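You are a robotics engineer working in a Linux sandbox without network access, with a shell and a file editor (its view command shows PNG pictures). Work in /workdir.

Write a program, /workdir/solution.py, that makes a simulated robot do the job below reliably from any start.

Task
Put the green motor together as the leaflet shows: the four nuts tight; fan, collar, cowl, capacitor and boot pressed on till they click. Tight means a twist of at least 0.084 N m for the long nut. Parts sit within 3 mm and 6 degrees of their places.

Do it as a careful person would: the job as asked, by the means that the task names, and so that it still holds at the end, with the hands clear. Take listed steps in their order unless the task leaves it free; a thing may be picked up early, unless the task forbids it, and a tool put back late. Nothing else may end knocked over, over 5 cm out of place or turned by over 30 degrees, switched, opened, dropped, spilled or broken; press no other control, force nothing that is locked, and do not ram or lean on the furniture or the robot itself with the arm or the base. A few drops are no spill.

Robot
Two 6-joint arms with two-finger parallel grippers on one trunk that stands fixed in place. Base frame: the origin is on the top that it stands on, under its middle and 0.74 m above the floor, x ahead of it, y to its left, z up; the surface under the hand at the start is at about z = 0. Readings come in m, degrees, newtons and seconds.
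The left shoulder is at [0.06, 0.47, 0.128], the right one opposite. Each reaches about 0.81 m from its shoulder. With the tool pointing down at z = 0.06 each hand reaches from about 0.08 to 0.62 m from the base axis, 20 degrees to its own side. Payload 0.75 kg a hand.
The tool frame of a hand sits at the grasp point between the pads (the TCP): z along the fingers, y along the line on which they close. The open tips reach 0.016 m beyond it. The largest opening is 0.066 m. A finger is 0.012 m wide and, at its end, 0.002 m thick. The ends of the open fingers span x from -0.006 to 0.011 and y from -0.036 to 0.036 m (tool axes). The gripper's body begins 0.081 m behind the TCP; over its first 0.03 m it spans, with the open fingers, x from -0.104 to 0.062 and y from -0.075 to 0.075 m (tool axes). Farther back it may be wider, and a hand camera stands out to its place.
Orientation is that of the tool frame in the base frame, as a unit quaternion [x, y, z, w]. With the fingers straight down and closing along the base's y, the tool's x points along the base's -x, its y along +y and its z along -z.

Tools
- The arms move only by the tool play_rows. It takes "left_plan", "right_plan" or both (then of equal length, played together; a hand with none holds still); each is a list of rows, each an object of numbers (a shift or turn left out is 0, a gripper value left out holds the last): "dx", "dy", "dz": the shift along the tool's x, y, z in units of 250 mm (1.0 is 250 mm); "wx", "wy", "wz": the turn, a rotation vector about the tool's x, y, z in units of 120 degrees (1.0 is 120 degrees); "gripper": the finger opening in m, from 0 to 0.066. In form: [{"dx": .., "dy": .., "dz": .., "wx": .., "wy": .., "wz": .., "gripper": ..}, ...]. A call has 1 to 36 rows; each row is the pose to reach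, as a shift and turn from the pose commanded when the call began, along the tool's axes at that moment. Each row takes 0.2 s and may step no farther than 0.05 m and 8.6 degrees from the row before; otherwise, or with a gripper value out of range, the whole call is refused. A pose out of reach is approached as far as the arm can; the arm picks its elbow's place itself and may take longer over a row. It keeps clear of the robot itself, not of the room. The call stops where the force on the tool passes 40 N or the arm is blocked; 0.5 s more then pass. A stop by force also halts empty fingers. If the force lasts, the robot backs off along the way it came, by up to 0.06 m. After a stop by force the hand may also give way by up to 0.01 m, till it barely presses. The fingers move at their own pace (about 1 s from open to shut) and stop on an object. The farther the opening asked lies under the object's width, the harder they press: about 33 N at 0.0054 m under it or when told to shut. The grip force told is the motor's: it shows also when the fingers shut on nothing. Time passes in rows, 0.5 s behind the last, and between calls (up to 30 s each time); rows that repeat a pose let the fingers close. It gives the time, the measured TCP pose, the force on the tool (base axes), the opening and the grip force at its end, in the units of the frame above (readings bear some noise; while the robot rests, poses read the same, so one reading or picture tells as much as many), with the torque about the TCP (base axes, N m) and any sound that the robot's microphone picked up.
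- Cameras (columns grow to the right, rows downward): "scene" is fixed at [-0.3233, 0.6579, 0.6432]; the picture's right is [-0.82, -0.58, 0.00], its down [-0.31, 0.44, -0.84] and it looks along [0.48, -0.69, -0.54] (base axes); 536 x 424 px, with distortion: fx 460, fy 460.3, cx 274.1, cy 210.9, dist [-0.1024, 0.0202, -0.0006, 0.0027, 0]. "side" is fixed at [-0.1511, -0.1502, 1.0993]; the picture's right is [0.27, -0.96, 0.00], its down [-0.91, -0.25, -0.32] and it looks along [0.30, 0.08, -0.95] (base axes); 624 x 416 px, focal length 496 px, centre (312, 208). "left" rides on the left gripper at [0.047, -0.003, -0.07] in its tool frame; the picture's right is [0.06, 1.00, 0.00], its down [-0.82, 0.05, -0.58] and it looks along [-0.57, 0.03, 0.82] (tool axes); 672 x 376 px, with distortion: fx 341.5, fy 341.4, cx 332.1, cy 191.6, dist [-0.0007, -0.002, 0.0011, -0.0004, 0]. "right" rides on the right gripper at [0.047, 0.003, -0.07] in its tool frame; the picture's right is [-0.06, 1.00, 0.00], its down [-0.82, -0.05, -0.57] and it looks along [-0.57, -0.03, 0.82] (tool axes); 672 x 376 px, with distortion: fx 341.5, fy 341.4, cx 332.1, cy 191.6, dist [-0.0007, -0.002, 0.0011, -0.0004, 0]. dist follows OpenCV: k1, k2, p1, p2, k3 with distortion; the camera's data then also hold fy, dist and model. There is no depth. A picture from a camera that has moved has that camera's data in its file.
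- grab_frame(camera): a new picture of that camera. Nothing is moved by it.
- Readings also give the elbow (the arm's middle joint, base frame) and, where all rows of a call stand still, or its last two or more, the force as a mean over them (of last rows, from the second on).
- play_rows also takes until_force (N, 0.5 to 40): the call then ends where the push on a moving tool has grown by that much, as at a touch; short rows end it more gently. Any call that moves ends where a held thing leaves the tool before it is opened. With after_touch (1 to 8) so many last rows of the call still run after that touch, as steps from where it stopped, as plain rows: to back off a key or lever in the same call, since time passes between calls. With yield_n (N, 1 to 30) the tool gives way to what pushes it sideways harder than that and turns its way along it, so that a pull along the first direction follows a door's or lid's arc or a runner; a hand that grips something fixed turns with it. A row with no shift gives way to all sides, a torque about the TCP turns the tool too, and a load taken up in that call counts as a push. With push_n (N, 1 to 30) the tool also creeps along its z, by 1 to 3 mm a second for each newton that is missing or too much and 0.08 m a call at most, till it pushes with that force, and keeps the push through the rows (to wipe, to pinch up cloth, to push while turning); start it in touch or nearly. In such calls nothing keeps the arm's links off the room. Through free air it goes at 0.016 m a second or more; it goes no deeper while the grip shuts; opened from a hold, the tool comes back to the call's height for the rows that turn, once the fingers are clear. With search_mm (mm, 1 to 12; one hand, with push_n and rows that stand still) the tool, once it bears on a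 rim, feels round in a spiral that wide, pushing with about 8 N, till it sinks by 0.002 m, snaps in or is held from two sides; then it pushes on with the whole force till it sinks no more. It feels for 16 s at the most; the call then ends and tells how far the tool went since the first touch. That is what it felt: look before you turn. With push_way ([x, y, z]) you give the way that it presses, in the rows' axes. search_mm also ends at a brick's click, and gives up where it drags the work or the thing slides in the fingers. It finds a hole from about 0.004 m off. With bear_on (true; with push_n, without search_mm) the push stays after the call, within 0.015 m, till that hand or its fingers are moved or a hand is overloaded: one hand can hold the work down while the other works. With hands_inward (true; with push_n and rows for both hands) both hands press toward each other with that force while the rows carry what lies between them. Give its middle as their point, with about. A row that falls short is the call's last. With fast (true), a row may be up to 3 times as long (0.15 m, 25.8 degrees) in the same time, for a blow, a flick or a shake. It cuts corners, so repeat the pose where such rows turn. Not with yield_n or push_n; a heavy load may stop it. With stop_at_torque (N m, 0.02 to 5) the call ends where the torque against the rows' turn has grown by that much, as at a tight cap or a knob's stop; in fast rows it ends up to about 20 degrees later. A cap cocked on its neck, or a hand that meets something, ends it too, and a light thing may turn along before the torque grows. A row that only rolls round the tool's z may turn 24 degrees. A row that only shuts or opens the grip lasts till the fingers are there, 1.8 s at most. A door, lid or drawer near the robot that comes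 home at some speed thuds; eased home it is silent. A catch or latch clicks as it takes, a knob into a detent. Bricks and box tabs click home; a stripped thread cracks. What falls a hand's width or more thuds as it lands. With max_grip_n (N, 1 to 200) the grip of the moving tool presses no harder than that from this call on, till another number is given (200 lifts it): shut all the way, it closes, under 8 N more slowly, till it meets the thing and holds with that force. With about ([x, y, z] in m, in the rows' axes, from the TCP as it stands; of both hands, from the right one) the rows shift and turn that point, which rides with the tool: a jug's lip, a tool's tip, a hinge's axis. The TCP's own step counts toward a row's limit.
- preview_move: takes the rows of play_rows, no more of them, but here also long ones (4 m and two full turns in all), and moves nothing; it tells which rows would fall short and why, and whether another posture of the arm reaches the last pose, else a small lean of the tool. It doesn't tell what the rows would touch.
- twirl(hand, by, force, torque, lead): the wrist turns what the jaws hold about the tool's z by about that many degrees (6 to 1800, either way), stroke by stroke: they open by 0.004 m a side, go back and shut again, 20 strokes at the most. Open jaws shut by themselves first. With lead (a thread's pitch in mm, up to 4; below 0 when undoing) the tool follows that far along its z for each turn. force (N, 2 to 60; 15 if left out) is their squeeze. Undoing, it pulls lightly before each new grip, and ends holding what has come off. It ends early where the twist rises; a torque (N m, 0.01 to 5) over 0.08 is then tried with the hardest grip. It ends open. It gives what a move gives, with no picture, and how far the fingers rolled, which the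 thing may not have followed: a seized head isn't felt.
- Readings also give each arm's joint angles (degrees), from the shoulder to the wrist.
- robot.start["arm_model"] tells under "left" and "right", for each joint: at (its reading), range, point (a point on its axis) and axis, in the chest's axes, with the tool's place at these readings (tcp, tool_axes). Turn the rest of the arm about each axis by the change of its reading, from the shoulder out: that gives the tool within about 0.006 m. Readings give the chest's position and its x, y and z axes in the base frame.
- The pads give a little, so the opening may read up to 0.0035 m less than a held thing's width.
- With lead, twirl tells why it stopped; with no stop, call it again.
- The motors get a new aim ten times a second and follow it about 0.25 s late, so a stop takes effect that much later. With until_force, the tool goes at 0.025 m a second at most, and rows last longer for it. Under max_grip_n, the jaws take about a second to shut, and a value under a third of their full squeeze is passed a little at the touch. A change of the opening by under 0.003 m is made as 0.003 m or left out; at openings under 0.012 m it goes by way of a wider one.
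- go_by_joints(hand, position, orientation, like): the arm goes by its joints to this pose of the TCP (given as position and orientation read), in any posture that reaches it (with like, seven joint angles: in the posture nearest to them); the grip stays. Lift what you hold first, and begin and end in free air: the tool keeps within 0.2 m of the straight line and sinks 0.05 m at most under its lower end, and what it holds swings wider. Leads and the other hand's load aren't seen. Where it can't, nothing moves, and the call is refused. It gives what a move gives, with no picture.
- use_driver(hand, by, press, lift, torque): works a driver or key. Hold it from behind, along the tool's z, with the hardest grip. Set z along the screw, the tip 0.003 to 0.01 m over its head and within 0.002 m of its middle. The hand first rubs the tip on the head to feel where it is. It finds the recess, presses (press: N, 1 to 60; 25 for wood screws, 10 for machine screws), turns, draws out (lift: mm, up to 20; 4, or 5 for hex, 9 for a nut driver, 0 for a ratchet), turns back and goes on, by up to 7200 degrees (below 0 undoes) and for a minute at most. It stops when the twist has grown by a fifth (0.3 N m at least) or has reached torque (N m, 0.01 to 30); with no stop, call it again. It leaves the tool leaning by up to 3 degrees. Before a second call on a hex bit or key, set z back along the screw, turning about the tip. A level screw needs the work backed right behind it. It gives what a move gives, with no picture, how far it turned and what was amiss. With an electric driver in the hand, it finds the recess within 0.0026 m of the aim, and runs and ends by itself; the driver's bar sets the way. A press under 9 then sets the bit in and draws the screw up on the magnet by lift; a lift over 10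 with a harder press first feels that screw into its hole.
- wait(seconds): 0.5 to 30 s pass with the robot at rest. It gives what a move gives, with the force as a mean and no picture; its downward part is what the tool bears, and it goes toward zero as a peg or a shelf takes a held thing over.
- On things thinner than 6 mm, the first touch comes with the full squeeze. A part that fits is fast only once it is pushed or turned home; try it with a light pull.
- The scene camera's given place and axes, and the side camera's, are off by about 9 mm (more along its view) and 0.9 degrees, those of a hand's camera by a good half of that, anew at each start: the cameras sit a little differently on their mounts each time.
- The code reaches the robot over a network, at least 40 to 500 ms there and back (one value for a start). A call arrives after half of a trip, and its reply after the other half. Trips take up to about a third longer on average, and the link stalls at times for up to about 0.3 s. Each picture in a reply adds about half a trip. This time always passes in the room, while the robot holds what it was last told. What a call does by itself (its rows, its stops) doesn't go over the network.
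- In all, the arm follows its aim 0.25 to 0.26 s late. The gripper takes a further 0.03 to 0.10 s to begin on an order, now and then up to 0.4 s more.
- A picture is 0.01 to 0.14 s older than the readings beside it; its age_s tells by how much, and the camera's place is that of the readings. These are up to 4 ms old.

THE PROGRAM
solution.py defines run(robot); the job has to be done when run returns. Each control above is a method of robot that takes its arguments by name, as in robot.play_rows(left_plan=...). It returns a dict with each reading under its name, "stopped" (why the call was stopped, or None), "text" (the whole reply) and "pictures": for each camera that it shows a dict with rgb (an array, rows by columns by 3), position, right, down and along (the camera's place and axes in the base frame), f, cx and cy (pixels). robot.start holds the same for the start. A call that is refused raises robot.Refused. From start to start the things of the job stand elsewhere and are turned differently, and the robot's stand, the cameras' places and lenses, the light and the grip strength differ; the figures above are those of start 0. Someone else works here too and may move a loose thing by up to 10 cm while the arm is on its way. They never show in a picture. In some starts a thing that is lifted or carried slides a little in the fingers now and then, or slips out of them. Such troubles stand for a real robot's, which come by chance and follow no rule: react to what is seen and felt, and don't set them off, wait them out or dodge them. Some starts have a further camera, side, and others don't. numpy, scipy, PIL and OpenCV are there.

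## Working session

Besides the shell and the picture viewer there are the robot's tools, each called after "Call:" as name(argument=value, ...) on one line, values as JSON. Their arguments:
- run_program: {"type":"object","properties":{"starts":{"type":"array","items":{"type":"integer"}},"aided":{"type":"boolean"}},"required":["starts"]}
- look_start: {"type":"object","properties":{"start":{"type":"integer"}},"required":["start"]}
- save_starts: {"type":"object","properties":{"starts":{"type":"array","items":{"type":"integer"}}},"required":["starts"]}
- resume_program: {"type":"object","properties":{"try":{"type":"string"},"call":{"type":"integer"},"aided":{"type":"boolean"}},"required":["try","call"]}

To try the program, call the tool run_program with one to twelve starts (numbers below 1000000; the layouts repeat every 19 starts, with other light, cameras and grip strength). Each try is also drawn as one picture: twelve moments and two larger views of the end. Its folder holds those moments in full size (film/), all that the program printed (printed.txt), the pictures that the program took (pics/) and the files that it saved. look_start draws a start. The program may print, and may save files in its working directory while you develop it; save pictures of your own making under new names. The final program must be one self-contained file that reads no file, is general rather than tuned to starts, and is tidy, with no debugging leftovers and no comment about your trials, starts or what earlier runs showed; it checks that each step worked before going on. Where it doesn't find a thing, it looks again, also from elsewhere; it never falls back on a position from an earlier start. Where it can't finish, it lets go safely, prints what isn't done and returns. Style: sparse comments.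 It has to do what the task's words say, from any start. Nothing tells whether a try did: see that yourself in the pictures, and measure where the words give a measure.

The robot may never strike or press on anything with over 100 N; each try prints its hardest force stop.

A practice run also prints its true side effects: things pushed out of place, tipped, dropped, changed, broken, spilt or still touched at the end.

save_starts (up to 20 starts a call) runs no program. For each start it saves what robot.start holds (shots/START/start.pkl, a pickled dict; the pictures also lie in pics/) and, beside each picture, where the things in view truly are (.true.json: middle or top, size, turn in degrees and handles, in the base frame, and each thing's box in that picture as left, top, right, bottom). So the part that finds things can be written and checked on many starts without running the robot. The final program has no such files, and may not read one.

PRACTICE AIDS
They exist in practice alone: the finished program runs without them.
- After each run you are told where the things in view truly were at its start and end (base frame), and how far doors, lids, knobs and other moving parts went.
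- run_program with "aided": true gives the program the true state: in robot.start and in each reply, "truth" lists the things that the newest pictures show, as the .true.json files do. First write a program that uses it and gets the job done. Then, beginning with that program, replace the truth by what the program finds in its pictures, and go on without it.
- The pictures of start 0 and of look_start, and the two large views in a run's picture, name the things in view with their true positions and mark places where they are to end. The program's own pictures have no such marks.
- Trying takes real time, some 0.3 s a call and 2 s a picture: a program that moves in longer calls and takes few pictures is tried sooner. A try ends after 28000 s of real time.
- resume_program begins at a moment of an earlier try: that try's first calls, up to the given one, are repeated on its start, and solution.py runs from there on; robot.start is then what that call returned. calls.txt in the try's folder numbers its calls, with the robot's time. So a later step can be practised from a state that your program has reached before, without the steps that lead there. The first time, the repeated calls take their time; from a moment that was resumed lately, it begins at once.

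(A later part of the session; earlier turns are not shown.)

```bash
cd /workdir; cat src/a_base.py src/b_shapes.py src/c_parts.py
```

```text
"""Puts the green motor together with two arms and their hand cameras.

Lengths are in mm and angles in degrees; poses are 4 x 4 matrices in the base frame.
"""
import copy
import itertools
from contextlib import contextmanager
from functools import cached_property, lru_cache

import cv2
import numpy as np
from scipy.spatial import ConvexHull, cKDTree
from scipy.spatial.transform import Rotation

cv2.setNumThreads(1)
norm = np.linalg.norm
UP = np.array([0.0, 0.0, 1.0])
SIDES = ("left", "right")


class Trouble(Exception):
    """A step that could not be done."""


# ---------------------------------------------------------------- geometry

def unit(v):
    v = np.asarray(v, float)
    return v / np.maximum(norm(v, axis=-1, keepdims=True), 1e-12)


def turn(vector):
    return cv2.Rodrigues(np.radians(np.asarray(vector, float)))[0]


def turn_of(matrix):
    return np.degrees(Rotation.from_matrix(matrix).as_rotvec())


def rx(angle):
    c, s = np.cos(np.radians(angle)), np.sin(np.radians(angle))
    return np.array([[1, 0, 0], [0, c, -s], [0, s, c]])


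def ry(angle):
    c, s = np.cos(np.radians(angle)), np.sin(np.radians(angle))
    return np.array([[c, 0, s], [0, 1, 0], [-s, 0, c]])


def rz(angle):
    c, s = np.cos(np.radians(angle)), np.sin(np.radians(angle))
    return np.array([[c, -s, 0], [s, c, 0], [0, 0, 1]])


def pose(place=(0, 0, 0), axes=None):
    matrix = np.eye(4)
    matrix[:3, 3] = place
    if axes is not None:
        matrix[:3, :3] = axes
    return matrix


def inverse(matrix):
    return pose(-matrix[:3, :3].T @ matrix[:3, 3], matrix[:3, :3].T)


def carry(matrix, points):
    return np.asarray(points, float) @ matrix[:3, :3].T + matrix[:3, 3]


def shifted(matrix, by):
    return pose(matrix[:3, 3] + by, matrix[:3, :3])


def nudged(matrix, step):
    """The pose after a shift and a turn, both in its own axes."""
    return matrix @ pose(step[:3], turn(step[3:]))


def step_between(start, end):
    relative = inverse(start) @ end
    return np.r_[relative[:3, 3], turn_of(relative[:3, :3])]


def cross_matrix(v):
    return np.array([[0, -v[2], v[1]], [v[2], 0, -v[0]], [-v[1], v[0], 0]])


def transfer(matrix):
    """Maps a small step in a frame's axes to the same motion in its parent's axes."""
    axes = matrix[:3, :3]
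    out = np.zeros((6, 6))
    out[:3, :3] = out[3:, 3:] = axes
    out[:3, 3:] = np.radians(cross_matrix(matrix[:3, 3]) @ axes)
    return out


def heading(v):
    return np.degrees(np.arctan2(v[1], v[0]))


def wrap(angle, period=360.0):
    return (angle + period / 2) % period - period / 2


def lean_of(matrix):
    return np.degrees(np.arccos(np.clip(matrix[2, 2], -1, 1)))


def around(radius, angles, z=0.0):
    a = np.radians(np.asarray(angles, float))
    return np.stack([radius * np.cos(a), radius * np.sin(a), z + 0 * a], -1)


# ---------------------------------------------------------------- kinematics

UPPER_ARM = np.array([59.55, 0.0, 300.0])
FOREARM = 300.0
HAND = 199.7
LIMITS = np.array([[-175, 175], [-104, 70], [2, 178], [-175, 175], [-105, 126], [-175, 175.0]])
TOOL_AXES = np.array([[0.0, 0, 1], [0, 1, 0], [-1, 0, 0]])
DOWN = np.diag([-1.0, 1.0, -1.0])


class Chain:
    """The joints of one arm."""

    def __init__(self, shoulder, mirrored):
        self.shoulder = np.asarray(shoulder, float)
        self.sign = -1.0 if mirrored else 1.0

    def frames(self, q):
        m = self.sign
        waist = rz(m * q[0])
        elbow = self.shoulder + waist @ ry(q[1]) @ UPPER_ARM
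        forearm = waist @ ry(q[1] + q[2] - 90)
        wrist = elbow + FOREARM * forearm[:, 0]
        hand = forearm @ rx(m * q[3]) @ ry(q[4])
        tool = pose(wrist + HAND * hand[:, 0], hand @ rx(m * q[5]) @ TOOL_AXES)
        points = np.array([self.shoulder, self.shoulder, elbow, wrist, wrist, wrist])
        axes = np.array([m * UP, waist[:, 1], waist[:, 1], m * forearm[:, 0], hand[:, 1], m * hand[:, 0]])
        return tool, points, axes

    def tool(self, q):
        return self.frames(q)[0]

    def jacobian(self, q):
        """Shift and turn of the tool, in base axes, for one degree of each joint."""
        tool, points, axes = self.frames(q)
        return np.hstack([np.radians(np.cross(axes, tool[:3, 3] - points)), axes]).T

    def moments(self, q, load=0.0):
        """What gravity asks of each joint, in N m, with that many kg in the hand."""
        tool, points, axes = self.frames(q)
        out = np.zeros(6)
        for mass, place, count in ((0.9, points[2], 2), (1.1, points[3], 3), (0.5 + load, tool[:3, 3], 6)):
            lever = place - points[:count]
            out[:count] += 9.81e-3 * mass * (lever[:, 0] * axes[:count, 1] - lever[:, 1] * axes[:count, 0])
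        return out

    def joints(self, tool):
        """Elbow-up joint angles for a pose; beyond its reach the arm is just stretched."""
        wrist = tool[:3, 3] - HAND * tool[:3, 2] - self.shoulder
        upper = norm(UPPER_ARM)
        span = np.clip(norm(wrist), 20.0, upper + FOREARM - 1e-6)
        rise = np.degrees(np.arctan2(wrist[2], norm(wrist[:2])))
        a = np.degrees(np.arccos((upper ** 2 + span ** 2 - FOREARM ** 2) / (2 * upper * span)))
        b = np.degrees(np.arccos((FOREARM ** 2 + span ** 2 - upper ** 2) / (2 * FOREARM * span)))
        waist = heading(wrist)
        lift = 90 - rise - a - heading(UPPER_ARM[[2, 0]])
        rest = (rz(waist) @ ry(b - rise)).T @ tool[:3, :3] @ TOOL_AXES.T
        bend = np.degrees(np.arccos(np.clip(rest[0, 0], -1, 1)))
        twist = heading([-rest[2, 0], rest[1, 0]])
        roll = heading([rest[0, 2], rest[0, 1]])
        m = self.sign
        return np.array([m * waist, lift, b - rise - lift + 90, m * twist, bend, m * roll])


# ---------------------------------------------------------------- shapes

class Lathe:
    """A turned solid. The profile runs from below outward, up and back inward.

    Corners that carry a third value show as a line even where they are no outline.
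    """

    def __init__(self, *profile, at=(0, 0), seen=True):
        self.at = np.array([at[0], at[1], 0.0])
        self.corners = np.array([p[:2] for p in profile], float)
        self.sharp = np.array([len(p) > 2 for p in profile])
        self.runs = np.roll(self.corners, -1, 0) - self.corners
        self.normals = unit(self.runs[:, ::-1] * [1, -1])
        self.hull = np.vstack([around(r, range(0, 360, 15), z) for r, z in self.corners]) + self.at
        self.seen = seen

    def lines(self, eye, gap):
        """Points, tangents and outward directions of what the eye would see as lines."""
        eye = eye - self.at
        found = []
        for i, (r, z) in enumerate(self.corners):
            before, after = self.normals[i - 1], self.normals[i]
            if r > 0:
                angles = np.linspace(0, 360, int(np.clip(2 * np.pi * r / gap, 14, 90)), endpoint=False)
                out = around(1, angles)
                facing = [n[0] * (out @ eye - r) + n[1] * (eye[2] - z) > 0 for n in (before, after)]
                keep = facing[0] | facing[1] if self.sharp[i] else facing[0] ^ facing[1]
                middle = unit(before + after)
                found.append([(r * out + z * UP)[keep], around(1, angles + 90)[keep],
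                              (middle[0] * out + middle[1] * UP)[keep]])
            length = norm(self.runs[i])
            if after[0] > 0.2 and length > 1.2 * gap:
                cosine = (r - after[1] * (eye[2] - z) / after[0]) / max(norm(eye[:2]), 1e-6)
                if abs(cosine) < 1:
                    count = int(min(length / gap, 24))
                    along = self.corners[i] + np.outer((np.arange(count) + 0.5) / count, self.runs[i])
                    for way in (-1, 1):
                        out = around(1, heading(eye) + way * np.degrees(np.arccos(cosine)))
                        basis = np.array([out, UP])
                        found.append([along @ basis, np.tile(unit(self.runs[i]) @ basis, (count, 1)),
                                      np.tile(after @ basis, (count, 1))])
        points, tangents, outward = (np.vstack(column) for column in zip(*found))
        return points + self.at, tangents, outward

    def hides(self, points, eye):
        p, d = (points - self.at)[:, None], (eye - points)[:, None]
        (r, z), (dr, dz) = self.corners.T, self.runs.T
        dz = np.where(dz == 0, 1e-3, dz)
        u, v = (p[..., 2] - z) / dz, d[..., 2] / dz
        r0, r1 = r + u * dr, v * dr
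        a = (d[..., :2] ** 2).sum(-1) - r1 ** 2
        b = (d[..., :2] * p[..., :2]).sum(-1) - r0 * r1
        square = b * b - a * ((p[..., :2] ** 2).sum(-1) - r0 ** 2)
        hit = np.zeros(square.shape, bool)
        for way in (-1, 1):
            t = (way * np.sqrt(np.abs(square)) - b) / np.where(a == 0, 1e-9, a)
            hit |= (square > 0) & (t > 0) & (t < 1) & (np.abs(u + t * v - 0.5) <= 0.5)
        return hit.any(1)

    def skin(self, gap):
        rings = []
        for corner, run in zip(self.corners, self.runs):
            for share in np.linspace(0, 1, int(norm(run) / gap) + 1, endpoint=False):
                r, z = corner + share * run
                rings.append(around(r, np.linspace(0, 360, int(6.3 * r / gap) + 3, endpoint=False), z))
        return np.vstack(rings) + self.at


class Block:
    """A convex solid, given by its corners."""

    def __init__(self, corners, seen=True):
        hull = ConvexHull(np.asarray(corners, float))
        self.corners = hull.points[hull.vertices]
        self.faces = hull.points[hull.simplices]
        self.planes = np.unique(hull.equations.round(6), axis=0)
        share = np.linspace(0, 1, 12)[:, None, None, None]
        self.hull = (share * self.faces + (1 - share) * np.roll(self.faces, 1, 1)).reshape(-1, 3)
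        self.edges = []
        for i, neighbours in enumerate(hull.neighbors):
            for k, j in enumerate(neighbours):
                if j > i and hull.equations[i, :3] @ hull.equations[j, :3] < 0.999:
                    ends = hull.points[np.delete(hull.simplices[i], k)]
                    self.edges.append((ends, hull.equations[[i, j]]))
        self.seen = seen

    def lines(self, eye, gap):
        found = [[np.zeros((0, 3))] * 3]
        for (start, end), planes in self.edges:
            if (planes[:, :3] @ eye + planes[:, 3] > 0).any():
                count = int(min(norm(end - start) / gap, 24))
                share = (np.arange(count) + 1) / (count + 1)
                found.append([start + np.outer(share, end - start), np.tile(unit(end - start), (count, 1)),
                              np.tile(unit(planes[:, :3].sum(0)), (count, 1))])
        return tuple(np.vstack(column) for column in zip(*found))

    def hides(self, points, eye):
        height = points @ self.planes[:, :3].T + self.planes[:, 3]
        slope = (eye - points) @ self.planes[:, :3].T
        t = -height / np.where(slope == 0, 1e-9, slope)
        return np.where(slope < 0, t, 0).max(1).clip(0) < np.where(slope >= 0, t, 1).min(1).clip(None, 1)

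    def skin(self, gap):
        points = []
        for a, b, c in self.faces:
            count = int(max(norm(a - b), norm(b - c), norm(c - a)) / gap) + 1
            u, v = np.triu_indices(count + 1)
            points.append(a + np.outer(v / count, b - a) + np.outer(u / count, c - b))
        return np.vstack(points)

    def distance(self, points):
        return (points @ self.planes[:, :3].T + self.planes[:, 3]).max(-1)


class Wire:
    """Straight lines that hide nothing."""
    seen = True

    def __init__(self, corners, pairs):
        share = np.linspace(0.08, 0.85, 12)
        self.points = np.vstack([corners[a] + np.outer(share, corners[b] - corners[a]) for a, b in pairs])
        self.tangents = np.repeat([unit(corners[b] - corners[a]) for a, b in pairs], len(share), 0)
        self.outward = unit(self.points - corners.mean(0))

    def lines(self, eye, gap):
        return self.points, self.tangents, self.outward

    def hides(self, points, eye):
        return np.zeros(len(points), bool)


def prism(corners, low, high, seen=True):
    return Block([(x, y, z) for x, y, *_ in corners for z in (low, high)], seen)


def box(half_x, half_y, low, high, seen=True):
    return prism([(a * half_x, b * half_y) for a in (-1, 1) for b in (-1, 1)], low, high, seen)


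def outline(solids, eye, gap):
    """The lines of these solids that they do not hide themselves."""
    found = [s.lines(eye, gap) for s in solids if s.seen]
    points, tangents, outward = (np.vstack(column) for column in zip(*found))
    keep = ~hidden(solids, points + 0.15 * outward, eye)
    return points[keep], tangents[keep], outward[keep]


def hidden(solids, points, eye):
    out = np.zeros(len(points), bool)
    for solid in solids:
        out |= solid.hides(points, eye)
    return out


def cloud(solids, gap):
    points = np.vstack([solid.skin(gap) for solid in solids])
    return points[np.unique(np.rint(points / (0.7 * gap)), axis=0, return_index=True)[1]]


# ---------------------------------------------------------------- the hand and the parts

SHARP = 1
PAD = 3.5
TIP = 16.0
STUD_RADIUS = 56.0
STUD_ANGLES = (45, 135, 225, 315)
STUD_TOP = 125.5
RIM_TOP = 105.5
CUP_RADIUS = 73.0
CUP_TOP = 73.3
CUP_FLOOR = 51.0
ROTOR_HOME = 14.0
SHAFT_TOP = 179.0


@lru_cache
def fingers(width):
    """What the two fingers fill at this opening, in the tool's frame."""
    blade = [(-1.6, 0, 16), (8.8, 0, 16), (-1.6, 2, 16), (8.8, 2, 16), (17, 4, -30), (17, 23.5, -30),
             (-20.2, 5.1, -35), (-20.2, 24, -35)]
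    root = [(x, y, z) for x in (-22, 18) for y, z in ((5, -30), (24, -30), (42, -40), (42, -81), (5, -81))]
    return [Block([(x, way * (y + width / 2), z) for x, y, z in part]) for part in (blade, root) for way in (-1, 1)]


def finger_edges(width):
    """Thin slices whose outlines are those of the fingers' ends."""
    face = [(8.8, 0, 16), (-1.6, 0, 16), (15.2, 18.4, -20), (-20.2, 5.1, -35)]
    return [Wire(np.array(face) * [1, way, 1] + [0, way * width / 2, 0], ((0, 1), (0, 2), (1, 3))) for way in (-1, 1)]


def cuboid(xs, ys, zs):
    return Block(list(itertools.product(xs, ys, zs)))


BODY = [cuboid((-34, 34), (-76, 76), (-130, -81)), cuboid((0, 70), (-26, 26), (-111, -62)),
        cuboid((-110, 0), (-36, 36), (-180, -84)), cuboid((-45, 62), (-55, 55), (-235, -110))]
MAST = [Lathe((0, 0), (50, 0), (50, 46), (43, 48), (43, 72), (35, 75), (35, 120), (0, 120)),
        Block([p + c for p in around(28, range(0, 360, 45)) for c in ([0, 0, 100], [-160, 0, 565])])]
PEDESTAL = [Lathe((0, 0), (105, 0), (105, 8), (70, 10), (70, 85), (58, 88), (58, 165), (0, 165))]


class Kind:
    """A sort of thing, with its origin under its middle.

    paint lists coloured bands as (colour, inner radius, outer radius, height); width is what the
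    fingers close on, tips the height at which their ends do it, and period the turn after which
    it looks the same (0 if it is round).
    """

    def __init__(self, name, solids, paint, width=0.0, tips=0.0, period=0, mass=0.0, gap=6.0, pad=PAD, tilt=5):
        self.name, self.solids, self.paint, self.width, self.tips = name, solids, paint, width, tips
        self.period, self.mass, self.pad, self.tilt = period, mass, pad, tilt
        self.spots = [(colour, np.vstack([around(r, range(0, 360, 24), z) for r in np.linspace(inner, outer, 3)]))
                      for colour, inner, outer, z in paint]
        self.cloud = cloud(solids, gap)
        self.height = self.cloud[:, 2].max()
        self.radius = norm(self.cloud[:, :2], axis=1).max()
        self.middle = (self.cloud[:, 2].min() + self.height) / 2 * UP
        self.size = norm(self.cloud - self.middle, axis=1).max()


def ring(radius, height, edge=0.5, hole=5.2, mouth=0.7):
    return Lathe((hole, 0), (radius, 0), (radius, height - edge, SHARP), (radius - edge, height),
                 (hole + mouth, height, SHARP), (hole, height - mouth))


def lug(angle, start, half, low, high):
    corners = np.array([(x, y, 0) for x in (start, STUD_RADIUS - 2) for y in (-half, half)])
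    return prism(corners @ rz(angle).T, low, high + 0.3, seen=False)


def housing_solids():
    solids = [Lathe((23.1, 30), (45.3, 30), (45.3, RIM_TOP, SHARP), (40.1, RIM_TOP, SHARP), (40.1, 94.8),
                    (23.1, 94.8, SHARP)),
              Lathe((0, 6), (36, 6), (36, 28), (50, 28), (50, 99), (46, 99), (46, 92), (22, 92), (22, 34), (0, 34),
                    seen=False),
              Lathe((28, 94), (38, 94), (38, 104), (28, 104), seen=False),
              box(67.5, 67.5, 0, 6.2)]
    for angle in STUD_ANGLES:
        at = around(STUD_RADIUS, angle)
        solids.append(Lathe((0, RIM_TOP), (3, RIM_TOP), (3, STUD_TOP - 0.6), (2.4, STUD_TOP), (0, STUD_TOP), at=at))
        solids.append(Lathe((0, 28), (7, 28), (7, 38), (3, 38), (3, 97), (7, 97), (7, RIM_TOP), (0, RIM_TOP),
                            at=at, seen=False))
        solids.append(lug(angle, 43, 6.5, 97, RIM_TOP))
    return solids


def shield_solids():
    solids = [Lathe((13, 0), (44.9, 0), (44.9, 8.4, SHARP), (40.8, 8.4), (40.8, 12.8, SHARP), (39.8, 13.8),
                    (37, 13.8, SHARP), (37, 9), (18.8, 9), (18.8, 23.2, SHARP), (18, 24), (5.9, 24, SHARP),
                    (5.9, 18.2), (13, 18.2))]
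    for angle in STUD_ANGLES:
        solids.append(Lathe((3.55, 0), (7.85, 0), (7.85, 8.3, SHARP), (7.35, 8.8), (3.55, 8.8, SHARP),
                            at=around(STUD_RADIUS, angle)))
        solids.append(lug(angle, 42, 6.5, 0, 8.4))
    return solids


HOUSING = Kind("housing", housing_solids(), [("copper", 29, 36, 104), ("green", 41.5, 44, RIM_TOP)], period=90)
CUP = Kind("cup", [Lathe((0, 48.3), (18.8, 48.3), (18.8, CUP_TOP, SHARP), (15.7, CUP_TOP, SHARP), (15.7, CUP_FLOOR),
                         (0, CUP_FLOOR))], [])
BLOCK = Kind("block", [box(36, 36, 0, 29.5)], [("wood", 16, 33, 29.5)], period=90)
LEAFLET = Kind("leaflet", [Block([(x, y, z) for y in (-210, 210) for x, z in ((0, 0), (135, 265), (138, 263), (3, 0))]),
                           prism([(3, -210), (3, 210), (193, -210), (193, 210)], 0, 2)], [], gap=14)
ROTOR = Kind("rotor", [Lathe((0, 0), (5, 0), (5, 21), (13, 21), (13, 29), (7, 29), (7, 31), (19.7, 31),
                             (22.5, 36.5, SHARP), (22.5, 78.5, SHARP), (19.7, 84.3, SHARP), (7, 84.3),
                             (7, 91.5, SHARP), (5, 91.5), (5, 164), (4, 165), (0, 165))],
             [("grey", 9, 18, 84.3)], 10, 115, mass=0.8)
SLINGER = Kind("slinger", [Lathe((5.2, 0), (15, 0), (15, 6, SHARP), (13.2, 8), (5.2, 8, SHARP))], [("white", 8.3, 12, 8)], 30, 2)
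BEARING = Kind("bearing", [Lathe((5.1, 0), (13, 0), (13, 8, SHARP), (10.8, 8, SHARP), (7.3, 8, SHARP),
                                 (5.1, 8, SHARP))], [("pink", 8.3, 9.8, 8), ("grey", 11.8, 12.2, 8)], 26, 2)
SHIELD = Kind("end shield", shield_solids(), [("green", 8, 17, 24), ("green", 21, 35, 9)], 37.5, 15, period=90, mass=0.1)
NUT = Kind("nut", [prism(around(7.5, range(30, 390, 60)), 0, 14),
                   Lathe((3, 0), (3.5, 0), (3.5, 13.99), (3, 14.2, SHARP))], [("steel", 4.2, 5.6, 14)], 13, 6.5, period=60, pad=0.5)
SEAL = Kind("dust seal", [ring(10, 8, 0.8)], [("black", 6.5, 8.8, 8)], 20, 2)
SPACER = Kind("spacer", [ring(8, 8, 0.4)], [("brass", 5.8, 7.4, 8)], 16, 2)
FAN = Kind("fan", [Lathe((5.2, 0), (37, 0), (37, 2.4), (10.8, 2.4), (10.8, 22, SHARP), (5.2, 22, SHARP))],
           [("yellow", 13, 34, 2.4)], 21.6, 13)
COLLAR = Kind("collar", [ring(8.5, 9, 0.5)], [("red", 6, 7.8, 9)], 17, 2.5)
COWL = Kind("cowl", [Lathe((42.5, 0), (44, 0), (44, 49.2, SHARP), (42.8, 50.3), (41.5, 50.3, SHARP), (41.5, 48.3)),
                     Lathe((0, 48), (21.6, 48), (21.6, 66.6, SHARP), (19.7, 68.5), (0, 68.5)),
                     Lathe((0, 47), (42, 47), (42, 49), (0, 49), seen=False)],
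            [("black", 23, 41, 49.5)], 43, 57, mass=0.08)
CAPACITOR = Kind("capacitor", [Lathe((0, 0), (15, 0), (15, 54.3, SHARP), (13.3, 56), (0, 56))],
                 [("white", 0, 12, 56)], 30, 42, mass=0.05)
BOOT = Kind("boot", [Lathe((0, 0), (18, 0), (18, 13.3, SHARP), (16.3, 15), (0, 15))], [("blue", 0, 15, 15)], 36, 5)
```

```bash
cd /workdir; cat src/d_view.py src/e_world.py
```

```text
# ---------------------------------------------------------------- pictures

BENCH_TINT = np.array([0.95, 1.0, 1.05])
# hue, its tolerance, and the ramps of saturation and brightness
COLOURS = {"copper": (20, 8, (0.3, 0.5), (0.3, 0.5)), "green": (147, 22, (0.14, 0.24), (0.2, 0.4)),
           "wood": (30, 7, (0.2, 0.3), (0.5, 0.7)), "yellow": (50, 9, (0.2, 0.38), (0.9, 1.2)),
           "brass": (45, 12, (0.06, 0.2), (0.4, 0.6)), "red": (2, 10, (0.25, 0.4), (0.7, 1.0)),
           "pink": (2, 16, (0.08, 0.2), (0.6, 0.9)), "blue": (220, 12, (0.28, 0.42), (0.7, 1.0)),
           "white": (0, 180, (0.3, 0.2), (1.15, 1.35)), "black": (0, 180, (0.5, 0.35), (0.92, 0.72)),
           "steel": (0, 180, (0.3, 0.18), (0.95, 1.25)), "grey": (0, 180, (0.35, 0.25), (0.5, 0.7))}


def on_bench(points):
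    return (np.abs(points[..., 0] - 170) < 310) & (np.abs(points[..., 1]) < 480)


class View:
    """One picture with its lens. Points are given in the camera's own frame."""

    def __init__(self, picture):
        self.rgb = np.asarray(picture["rgb"])
        self.image = cv2.GaussianBlur(self.rgb.astype(np.float32), (0, 0), 0.7)
        self.size = np.array(self.rgb.shape[1::-1])
        self.focal = np.array([picture["f"], picture.get("fy", picture["f"])], float)
        self.centre = np.array([picture["cx"], picture["cy"]], float)
        self.lens = np.array(picture.get("dist", [0] * 5), float)
        axes = np.array([picture["right"], picture["down"], picture["along"]], float).T
        self.told = pose(1000 * np.asarray(picture["position"]), Rotation.from_matrix(axes).as_matrix())
        self.camera = self.told
        self.screens, self.clutter, self.colours = [], [], {}

    def bend(self, flat):
        x, y = flat[..., 0], flat[..., 1]
        k1, k2, p1, p2, k3 = self.lens
        r = np.minimum(x * x + y * y, 2.0)
        gain = 1 + r * (k1 + r * (k2 + r * k3))
        return np.stack([x * gain + 2 * p1 * x * y + p2 * (r + 2 * x * x),
                         y * gain + p1 * (r + 2 * y * y) + 2 * p2 * x * y], -1)

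    def project(self, points):
        return self.bend(points[..., :2] / np.maximum(points[..., 2:], 1e-3)) * self.focal + self.centre

    def pixels(self, points):
        """Where points of the base frame show."""
        return self.project(carry(inverse(self.camera), points))

    def rays(self, pixels):
        bent = (np.asarray(pixels, float) - self.centre) / self.focal
        flat = bent
        for _ in range(6):
            flat = flat + bent - self.bend(flat)
        return unit(np.concatenate([flat, np.ones_like(flat[..., :1])], -1)) @ self.camera[:3, :3].T

    def on_level(self, pixels, z):
        rays, eye = self.rays(pixels), self.camera[:3, 3]
        return eye + rays * (z - eye[2]) / np.minimum(rays[..., 2:], -1e-3)

    def inside(self, pixels, margin=3):
        return ((pixels > margin) & (pixels < self.size - 1 - margin)).all(-1)

    def sample(self, pixels):
        grid = np.asarray(pixels, np.float32)
        grid = grid[None] if grid.ndim == 2 else grid
        values = cv2.remap(self.image, grid[..., 0], grid[..., 1], cv2.INTER_LINEAR, borderMode=cv2.BORDER_REPLICATE)
        return values.reshape(np.shape(pixels)[:-1] + (3,))

    @cached_property
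    def gaps(self):
        """For twelve directions, each pixel's distance from the nearest edge that runs that way."""
        grey = self.image.mean(-1, keepdims=True)
        layers = np.dstack([grey, 1.4 * (self.image - grey)])
        dx, dy = cv2.Sobel(layers, -1, 1, 0), cv2.Sobel(layers, -1, 0, 1)
        best = (dx ** 2 + dy ** 2).argmax(-1)[..., None]
        slope = np.concatenate([np.take_along_axis(d, best, -1) for d in (dx, dy)], -1)
        lines = cv2.Canny(slope[..., 0].astype(np.int16), slope[..., 1].astype(np.int16), 20, 36, L2gradient=True) > 0
        bins = [direction_bins(slope, shift) for shift in (-1, 0, 1)]
        return np.array([cv2.distanceTransform(np.uint8(~(lines & np.any([b == k for b in bins], 0))), cv2.DIST_L2, 3)
                         for k in range(12)])

    def cover(self, shapes, margin=0):
        """The pixels that these shapes, placed in the camera's frame, may cover."""
        mask = np.zeros(self.rgb.shape[:2], np.uint8)
        for solids, place in shapes:
            for solid in solids:
                points = carry(place, solid.hull)
                points = points[points[:, 2] > 0.25 * norm(points, axis=1)]
                if len(points) > 2:
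                    cv2.fillConvexPoly(mask, cv2.convexHull(np.rint(self.project(points)).astype(np.int32)), 1)
        return cv2.dilate(mask, np.ones((2 * margin + 1,) * 2)) > 0

    @cached_property
    def tones(self):
        """Hue, saturation and brightness, taken against the bench top."""
        rows, columns = np.mgrid[:self.size[1], :self.size[0]].astype(np.float32)
        grid = np.dstack([columns, rows])[4::8, 4::8]
        floor = self.on_level(grid, 0)
        bare = ~self.cover(self.screens, 4)[4::8, 4::8] & on_bench(floor)
        values = self.image[4::8, 4::8] + 1
        bare &= np.ptp(values, axis=-1) < 0.3 * values.max(-1)
        bare &= ~self.cover(self.clutter)[4::8, 4::8]
        if bare.sum() < 40:
            bare[:] = True
        values = np.log(values[bare])
        x, y = columns / self.size[0] - 0.5, rows / self.size[0] - 0.3
        terms = np.dstack([1 + 0 * x, x, y, x * x, x * y, y * y])
        known, level = terms[4::8, 4::8][bare], values.mean(1)
        base, surface = np.median(level), np.zeros(6)
        for _ in range(5):
            weight = 1 / (1 + ((level - base - known @ surface) / 0.07) ** 2) ** 2
            surface = np.linalg.solve(known.T @ (weight[:, None] * known) + 0.1 * np.eye(6),
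                                      known.T @ (weight * (level - base)))
        cast = np.average(values - level[:, None], 0, weight) - np.log(BENCH_TINT)
        plain = self.image / np.exp((base + (terms @ surface).clip(-0.3, 0.3))[..., None] + cast)
        return cv2.split(cv2.cvtColor(plain.astype(np.float32), cv2.COLOR_RGB2HSV))

    def colour(self, name):
        """How well each pixel suits a colour, from 0 to 1."""
        if name not in self.colours:
            hue, saturation, brightness = self.tones
            middle, width, (s0, s1), (b0, b1) = COLOURS[name]
            self.colours[name] = (ramp(np.abs(wrap(hue - middle)), width + 6, width) * ramp(saturation, s0, s1)
                                  * ramp(brightness, b0, b1))
        return self.colours[name]

    def edges(self, pixels, normals, reach, pitch=0.5):
        """Offsets along the normals at which the colour changes across them, and how strongly."""
        half = int(np.ceil(reach / pitch)) + 2
        steps = pitch * np.arange(-half, half + 1)
        line = pixels[:, None] + steps[None, :, None] * normals[:, None]
        beside = (normals[:, ::-1] * [1, -1])[:, None]
        one, middle, other = (self.sample(line + k * beside) for k in (-1, 0, 1))
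        profile = (one + middle + other) / 3
        across = contrast((profile[:, 2:] - profile[:, :-2]) / (2 * pitch))
        strength = np.sqrt(np.maximum(across - 2 * contrast((one - other)[:, 1:-1] / 2), 0))
        low, mid, high = across[:, :-2] ** 0.5, across[:, 1:-1] ** 0.5, across[:, 2:] ** 0.5
        peak = (mid > low) & (mid >= high) & (strength[:, 1:-1] > 1.5)
        offsets = steps[2:-2] + 0.5 * pitch * (low - high) / np.minimum(low - 2 * mid + high, -1e-6)
        return np.where(peak, offsets, 0), np.where(peak, strength[:, 1:-1], 0)

    def trace(self, solids, place, others=(), spacing=3.5):
        """The visible lines of a shape: its own points, their pixels and the outward normals there."""
        eye = inverse(place)[:3, 3]
        points, tangents, outward = outline(solids, eye, spacing * norm(eye) / self.focal[0])
        seen = carry(place, points)
        pixels = self.project(seen)
        along = unit(self.project(carry(place, points + 0.1 * tangents)) - pixels)
        normals = along[:, ::-1] * [1, -1]
        side = ((self.project(carry(place, points + 0.1 * outward)) - pixels) * normals).sum(1)
        normals *= np.where(side < 0, -1, 1)[:, None]
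        keep = self.inside(pixels) & (seen[:, 2] > 10)
        keep[keep] = ~screened(others, carry(place, points + 0.15 * outward)[keep])
        return points[keep], pixels[keep], normals[keep], keep.mean()


def direction_bins(normals, shift=0.0):
    return np.rint(np.arctan2(normals[..., 1], normals[..., 0]) * 12 / np.pi + shift).astype(int) % 12


def ramp(value, low, high):
    return np.clip((value - low) / (high - low), 0, 1)


def contrast(change):
    grey = change.mean(-1)
    return grey ** 2 + 2 * ((change - grey[..., None]) ** 2).sum(-1)


def screened(others, points):
    """Which points of the camera's frame lie behind these shapes."""
    out = np.zeros(len(points), bool)
    for solids, place in others:
        back = inverse(place)
        out |= hidden(solids, carry(back, points), back[:3, 3])
    return out


class Fit:
    """A shape fitted to the edges of a picture.

    place is its pose in the camera's frame; spread is the covariance of a step in its own axes.
    """

    def __init__(self, view, solids, place, spread, reach=4.0, others=(), start=None):
        self.view, self.solids, self.others = view, solids, others
        self.guess, self.place = place, place if start is None else start
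        self.score, self.count, self.share, self.swell = 0.0, 0, 0.0, 0.0
        prior = np.zeros((7, 7))
        prior[:6, :6] = np.linalg.inv(spread + 1e-6 * np.eye(6))
        prior[6, 6] = 0.25 ** -2
        while self.settle(prior, reach) and reach > 1.6:
            reach = max(1.6, 0.6 * reach)

    def settle(self, prior, reach):
        points, pixels, normals, self.share = self.view.trace(self.solids, self.place, self.others)
        self.points, self.count = points, len(points)
        if self.count < 10:
            self.score = 0.0
            return False
        offsets, strength = self.view.edges(pixels, normals, reach + 1)
        merit = strength / (strength + 8)
        slopes = np.array([((self.view.project(carry(nudged(self.place, n), points)) - pixels) * normals).sum(1)
                           for n in np.eye(6) * 0.05]).T / 0.05
        slopes = np.c_[slopes, np.ones(self.count)]
        start = np.r_[step_between(self.guess, self.place), 0]
        step = np.r_[np.zeros(6), self.swell]
        worth = min(1.0, 40 / self.count) / 0.5 ** 2
        for width in reach * np.array([0.7, 0.6, 0.5, 0.45, 0.45]):
            miss = offsets - (slopes @ step)[:, None]
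            likely = merit * np.exp(-0.5 * (miss / width) ** 2)
            best = np.arange(self.count), likely.argmax(1)
            weight = worth * likely[best] / (likely[best] + 0.15)
            normal = slopes.T @ (weight[:, None] * slopes)
            pull = slopes.T @ (weight * offsets[best])
            step = np.linalg.solve(normal + prior, pull - prior @ start)
        self.hits = (np.abs(offsets[best] - slopes @ step) < 0.9) & (strength[best] > 2)
        self.score = float(np.mean(np.where(self.hits, strength[best] / (strength[best] + 1), 0)))
        self.place, self.swell = nudged(self.place, step[:6]), step[6]
        pull = pull - normal[:, :6] @ step[:6]
        gain = normal[:6, 6] / (normal[6, 6] + prior[6, 6])
        self.information = normal[:6, :6] - np.outer(gain, normal[6, :6])
        self.pull = pull[:6] - gain * pull[6]
        return True


def search(view, solids, place, spread, others=(), paint=None, count=500):
    """Samples poses round a doubtful one; gives the merit and the pose that suits edges and colours best."""
    points, pixels, normals, _ = view.trace(solids, place, others, spacing=4.0)
    if len(points) < 8:
        return 0.0, place
    random = np.random.default_rng(0)
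    chosen = random.permutation(len(points))[:160]
    points, pixels, bins = points[chosen], pixels[chosen], direction_bins(normals[chosen])

    def shown(steps, points):
        moved = points + steps[:, None, :3] + np.cross(np.radians(steps[:, None, 3:]), points)
        where = np.rint(view.project(carry(place, moved))).astype(int).clip(0, view.size - 1)
        return where[..., 1], where[..., 0]

    slopes = np.array([(view.project(carry(nudged(place, n), points)) - pixels).ravel() for n in 0.05 * np.eye(6)])
    stiffness = slopes @ slopes.T / 0.05 ** 2 / len(points)
    prior = np.linalg.inv(spread + 1e-6 * np.eye(6))
    doubt = np.sqrt(np.trace(stiffness @ spread))
    steps = random.normal(size=(4 * count, 6)) @ np.linalg.cholesky(spread + 1e-6 * np.eye(6)).T
    for width in np.geomspace(np.clip(doubt / 4, 1.5, 6), 1.0, 3 + int(min(doubt / 4, 5))):
        merit = np.exp(-0.5 * (view.gaps[(bins, *shown(steps, points))] / width) ** 2).sum(1) / (len(points) + 4)
        for colour, spots in paint or ():
            merit += 0.6 * view.colour(colour)[shown(steps, spots)].mean(1) / len(paint)
        merit -= 0.004 * ((steps @ prior) * steps).sum(1)
        best = steps[np.argsort(-merit)[:count // 20]]
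        scatter = np.linalg.cholesky(np.linalg.inv(4 * prior + stiffness / (0.7 * width) ** 2))
        steps = np.vstack([best, np.repeat(best, 20, 0) + random.normal(size=(20 * len(best), 6)) @ scatter.T])
    return merit.max(), nudged(place, best[0])


# ---------------------------------------------------------------- what is where

def variances(*deviations):
    return np.diag(np.square(np.hstack(deviations).astype(float)))


class Filter:
    """A Kalman filter over the errors of both arms and of the things' poses."""

    def __init__(self):
        self.spread = np.zeros((0, 0))
        self.members = []

    def enter(self, member, spread):
        size = len(self.spread)
        member.span = slice(size, size + len(spread))
        self.spread = np.pad(self.spread, (0, len(spread)))
        self.members.append(member)
        self.reset(member, spread)

    def reset(self, member, spread, parent=None):
        """Starts a member anew, by itself or as riding on a parent."""
        self.spread[member.span] = self.spread[:, member.span] = 0
        if parent:
            link = transfer(inverse(member.pose) @ parent.pose)
            self.spread[member.span] = link @ self.spread[parent.span]
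            self.spread[:, member.span] = self.spread[:, parent.span] @ link.T
        self.spread[member.span, member.span] += spread

    def fade(self, span, keep, deviations):
        self.spread[span] *= keep
        self.spread[:, span] *= keep
        self.spread[span, span] += (1 - keep ** 2) * variances(deviations)

    def rows(self, *blocks):
        out = np.zeros((6, len(self.spread)))
        for member, block in blocks:
            out[:, member.span] = block
        return out

    def weigh(self, rows, expected, fit, blur):
        """The correction that a fit asks for, the doubt that it removes, and how surprising it is."""
        offset = step_between(expected, fit.place)
        soften = np.linalg.inv(np.eye(6) + fit.information @ blur)
        information = soften @ fit.information
        vector = soften @ (fit.information @ offset + fit.pull)
        across = self.spread @ rows.T
        inner = np.linalg.inv(np.eye(6) + information @ rows @ across)
        weights = inner @ vector
        return across @ weights, across @ inner @ information @ across.T, weights @ rows @ across @ weights

    def correct(self, correction, certainty):
        self.spread -= (certainty + certainty.T) / 2
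        for member in self.members:
            member.correct(correction[member.span])


class Thing:
    def __init__(self, kind, place, state="loose"):
        self.kind, self.pose, self.state = kind, place, state
        self.missed = False

    def correct(self, step):
        self.pose = nudged(self.pose, step)

    @property
    def middle(self):
        return carry(self.pose, self.kind.middle)


class Linkage:
    """An arm as it truly stands: its joints are offset, bend under weight and wander a little."""
    WANDER = (0.06, 0.08, 0.08, 0.1, 0.1, 0.1)

    def __init__(self, side, start, estimate):
        self.side, self.filter = side, estimate
        way = 1 if side == "left" else -1
        self.chain = Chain(1000 * np.array(start["chest position"]) + (60, 470 * way, 0), side == "left")
        self.load = 0.0
        self.errors = np.zeros(18)
        self.q = None
        self.read(start)
        self.mount = pose()
        estimate.enter(self, variances((1.5, 1.5, 1.5, 3, 3, 2), (0.01, 0.06, 0.06, 0.3, 0.3, 0.1), self.WANDER,
                                       (5, 5, 5, 0.4, 0.4, 0.4)))

    def read(self, reply):
        side = self.side
        q = np.delete(np.array(reply[side + "_joint angles"], float), 2)
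        place = 1000 * np.array(reply[side + "_position"])
        slopes = self.chain.jacobian(q)[:3]
        q += slopes.T @ np.linalg.solve(slopes @ slopes.T + 4 * np.eye(3), place - self.chain.tool(q)[:3, 3])
        self.stand(q)
        self.width = 1000 * reply[side + "_grip_width"]
        self.force = np.array(reply[side + "_contact_force"], float)

    def stand(self, q):
        if self.q is not None:
            keep = np.exp(-norm(q - self.q) / 40)
            self.errors[12:] *= keep
            self.filter.fade(slice(self.span.start + 12, self.span.start + 18), keep, self.WANDER)
        self.q = q

    def correct(self, step):
        self.errors += step[:18]
        self.mount = nudged(self.mount, step[18:])

    def deviation(self, q):
        return self.errors[:6] + self.errors[6:12] * self.chain.moments(q, self.load) + self.errors[12:]

    @property
    def joints(self):
        return self.q + self.deviation(self.q)

    @property
    def tool(self):
        return self.chain.tool(self.joints)

    @property
    def camera(self):
        return self.tool @ self.mount

    def slopes(self):
        """How the camera's pose, in its own axes, depends on the errors."""
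        own = np.kron(np.eye(2), self.tool[:3, :3].T) @ self.chain.jacobian(self.joints)
        joints = transfer(inverse(self.mount)) @ own
        return np.hstack([joints, joints * self.chain.moments(self.q, self.load), joints, np.eye(6)])


STANDING = variances(8, 8, 0.1, 0.1, 0.1, 15)


class World:
    """The things on the bench, kept up to date from pictures."""

    def __init__(self):
        self.filter = Filter()
        self.things = []

    def add(self, kind, place, state="loose", spread=STANDING):
        thing = Thing(kind, place, state)
        self.filter.enter(thing, spread)
        self.things.append(thing)
        return thing

    def of(self, kind, *states):
        return [t for t in self.things if t.kind is kind and (t.state in states or not states)]

    def present(self):
        return [t for t in self.things if t.state in ("loose", "placed", "fixed")]

    def shapes(self, view, things):
        back = inverse(view.camera)
        return [(t.kind.solids, back @ t.pose) for t in things] + [(MAST, back)]

    def in_front(self, view, kind, place, thing=None):
        """The shapes that may hide a part of a thing at this place in the camera's frame."""
        middle, near = carry(place, kind.middle), []
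        for other in self.present():
            there = carry(inverse(view.camera), other.middle)
            cone = np.arcsin(min(1, other.kind.size / norm(there))) + np.arcsin(min(1, kind.size / norm(middle)))
            if other is not thing and np.arccos(min(1, unit(there) @ unit(middle))) < cone:
                near.append(other)
        return view.screens + self.shapes(view, near)

    def expect(self, view, thing):
        place = inverse(view.camera) @ thing.pose
        rows = self.filter.rows((view.arm, -transfer(inverse(place)) @ view.arm.slopes()))
        if thing in self.things:
            rows[:, thing.span] = np.eye(6)
        return place, rows, rows @ self.filter.spread @ rows.T

    def accept(self, view, thing, fit, limit=30.0):
        place, rows, _ = self.expect(view, thing)
        sight = np.r_[inverse(place)[:3, 3] - thing.kind.middle, 0, 0, 0]
        blur = variances([0.12] * 3, [0.15] * 3) + np.outer(sight, sight) * (0.12 / thing.kind.radius + 0.002) ** 2
        correction, certainty, fit.surprise = self.filter.weigh(rows, place, fit, blur)
        if fit.surprise > limit:
            return False
        self.filter.correct(correction, certainty)
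        view.camera = view.arm.camera
        return True

    def match(self, view, thing, extra=0.0):
        """Fits a thing near where it is expected."""
        place, _, spread = self.expect(view, thing)
        spread = 2 * spread + variances([0.3] * 3, [0.3] * 3) + extra
        return locate(view, thing.kind, place, spread, self.in_front(view, thing.kind, place, thing))

    def calibrate_mount(self, view):
        """Finds the camera's place on the hand from the outlines of the empty fingers."""
        arm = view.arm
        solids, expected = finger_edges(arm.width), inverse(arm.mount)
        rows = self.filter.rows((arm, np.hstack([np.zeros((6, 18)), -transfer(arm.mount)])))
        spread = 2 * rows @ self.filter.spread @ rows.T + variances([0.3] * 3, [0.1] * 3)
        fit = Fit(view, solids, expected, spread, start=search(view, solids, expected, spread, count=1500)[1])
        if fit.score < 0.75:
            return False
        self.filter.correct(*self.filter.weigh(rows, expected, fit, variances([0.4] * 3, [0.2] * 3))[:2])
        return True

    def candidates(self, view, kind):
        """Places where the picture has this kind's colour and nothing known stands."""
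        colour, inner, outer, level = kind.paint[0]
        pitch = float(np.clip(outer / 8, 1.0, 4.0))
        xs, ys = np.arange(-140, 480, pitch), np.arange(-480, 480, pitch)
        points = np.dstack([*np.meshgrid(xs, ys), np.full((len(ys), len(xs)), level)])
        seen = carry(inverse(view.camera), points).astype(np.float32)
        pixels = np.where(seen[..., 2:] > 20, view.project(seen), -9).astype(np.float32)
        taken = [t for t in self.present() if not t.missed and (t.kind.height > 20 or t.kind.radius > kind.radius - 3)]
        free = ~view.cover(view.screens + self.shapes(view, taken), 1)
        suits, shown = (cv2.remap(np.float32(layer), pixels, None, cv2.INTER_LINEAR)
                        for layer in (view.colour(colour) * free, free))
        reach = kind.radius + 7
        radii = norm(np.dstack(np.mgrid[-reach:reach + pitch:pitch, -reach:reach + pitch:pitch]), axis=-1)
        band, beyond = (radii > inner - 0.5) & (radii < outer + 0.5), (radii > reach - 4) & (radii < reach)
        rest = (radii < inner - 2) | beyond if 2 < inner < 9 else beyond
        mean = lambda layer, kernel: cv2.filter2D(layer, -1, np.float32(kernel / kernel.sum()))
        response = (mean(suits, band) - mean(suits, rest)) / np.maximum(mean(shown, band), 0.6)
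        peaks = (response > 0.3) & (response == cv2.dilate(response, np.ones((int(kind.radius / pitch) * 2 + 1,) * 2)))
        return [points[peaks][i] * [1, 1, 0] for i in np.argsort(-response[peaks])[:6]]

    def examine(self, view, kind, spot):
        """The best fit of an upright thing of this kind near a spot."""
        extra = variances([2 + kind.radius / 10] * 2, 0.1, 0.1, 0.1, 6)
        yaws = np.arange(0, kind.period or 1, 15)
        fits = [self.match(view, Thing(kind, pose(spot, rz(yaw))), extra) for yaw in yaws]
        return max(fits, key=lambda fit: fit.score)

    def discover(self, view, kind):
        """Fits of things of this kind that are not known to stand there."""
        found = []
        for spot in self.candidates(view, kind):
            fit = self.examine(view, kind, spot)
            if fit.score > 0.6 and fit.paint > 0.5 and fit.share > 0.55:
                found.append(fit)
        return found


def locate(view, kind, place, spread, others):
    """Fits a kind of thing near a pose in the camera's frame, searching first if that is doubtful."""
    middle = carry(place, kind.middle)
    across = np.eye(3) - np.outer(unit(middle), unit(middle))
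    motion = across @ place[:3, :3] @ transfer(pose(-kind.middle))[:3]
    doubt = np.sqrt(np.trace(motion @ spread @ motion.T)) * view.focal[0] / norm(middle)

    def paint(place):
        bands = [(colour, spots[~screened(others + [(kind.solids, place)], carry(place, spots + 0.5 * UP))
                                & view.inside(view.project(carry(place, spots)))]) for colour, spots in kind.spots]
        return [band for band in bands if len(band[1]) > 3]

    start = search(view, kind.solids, place, spread, others, paint(place))[1] if doubt > 2 else place
    fit = Fit(view, kind.solids, place, spread, 3.0, others, start)
    fit.paint = min((view.colour(colour)[tuple(np.rint(view.project(carry(fit.place, spots))).astype(int).T[::-1])].mean()
                     for colour, spots in paint(fit.place)), default=0.0)
    return fit
```

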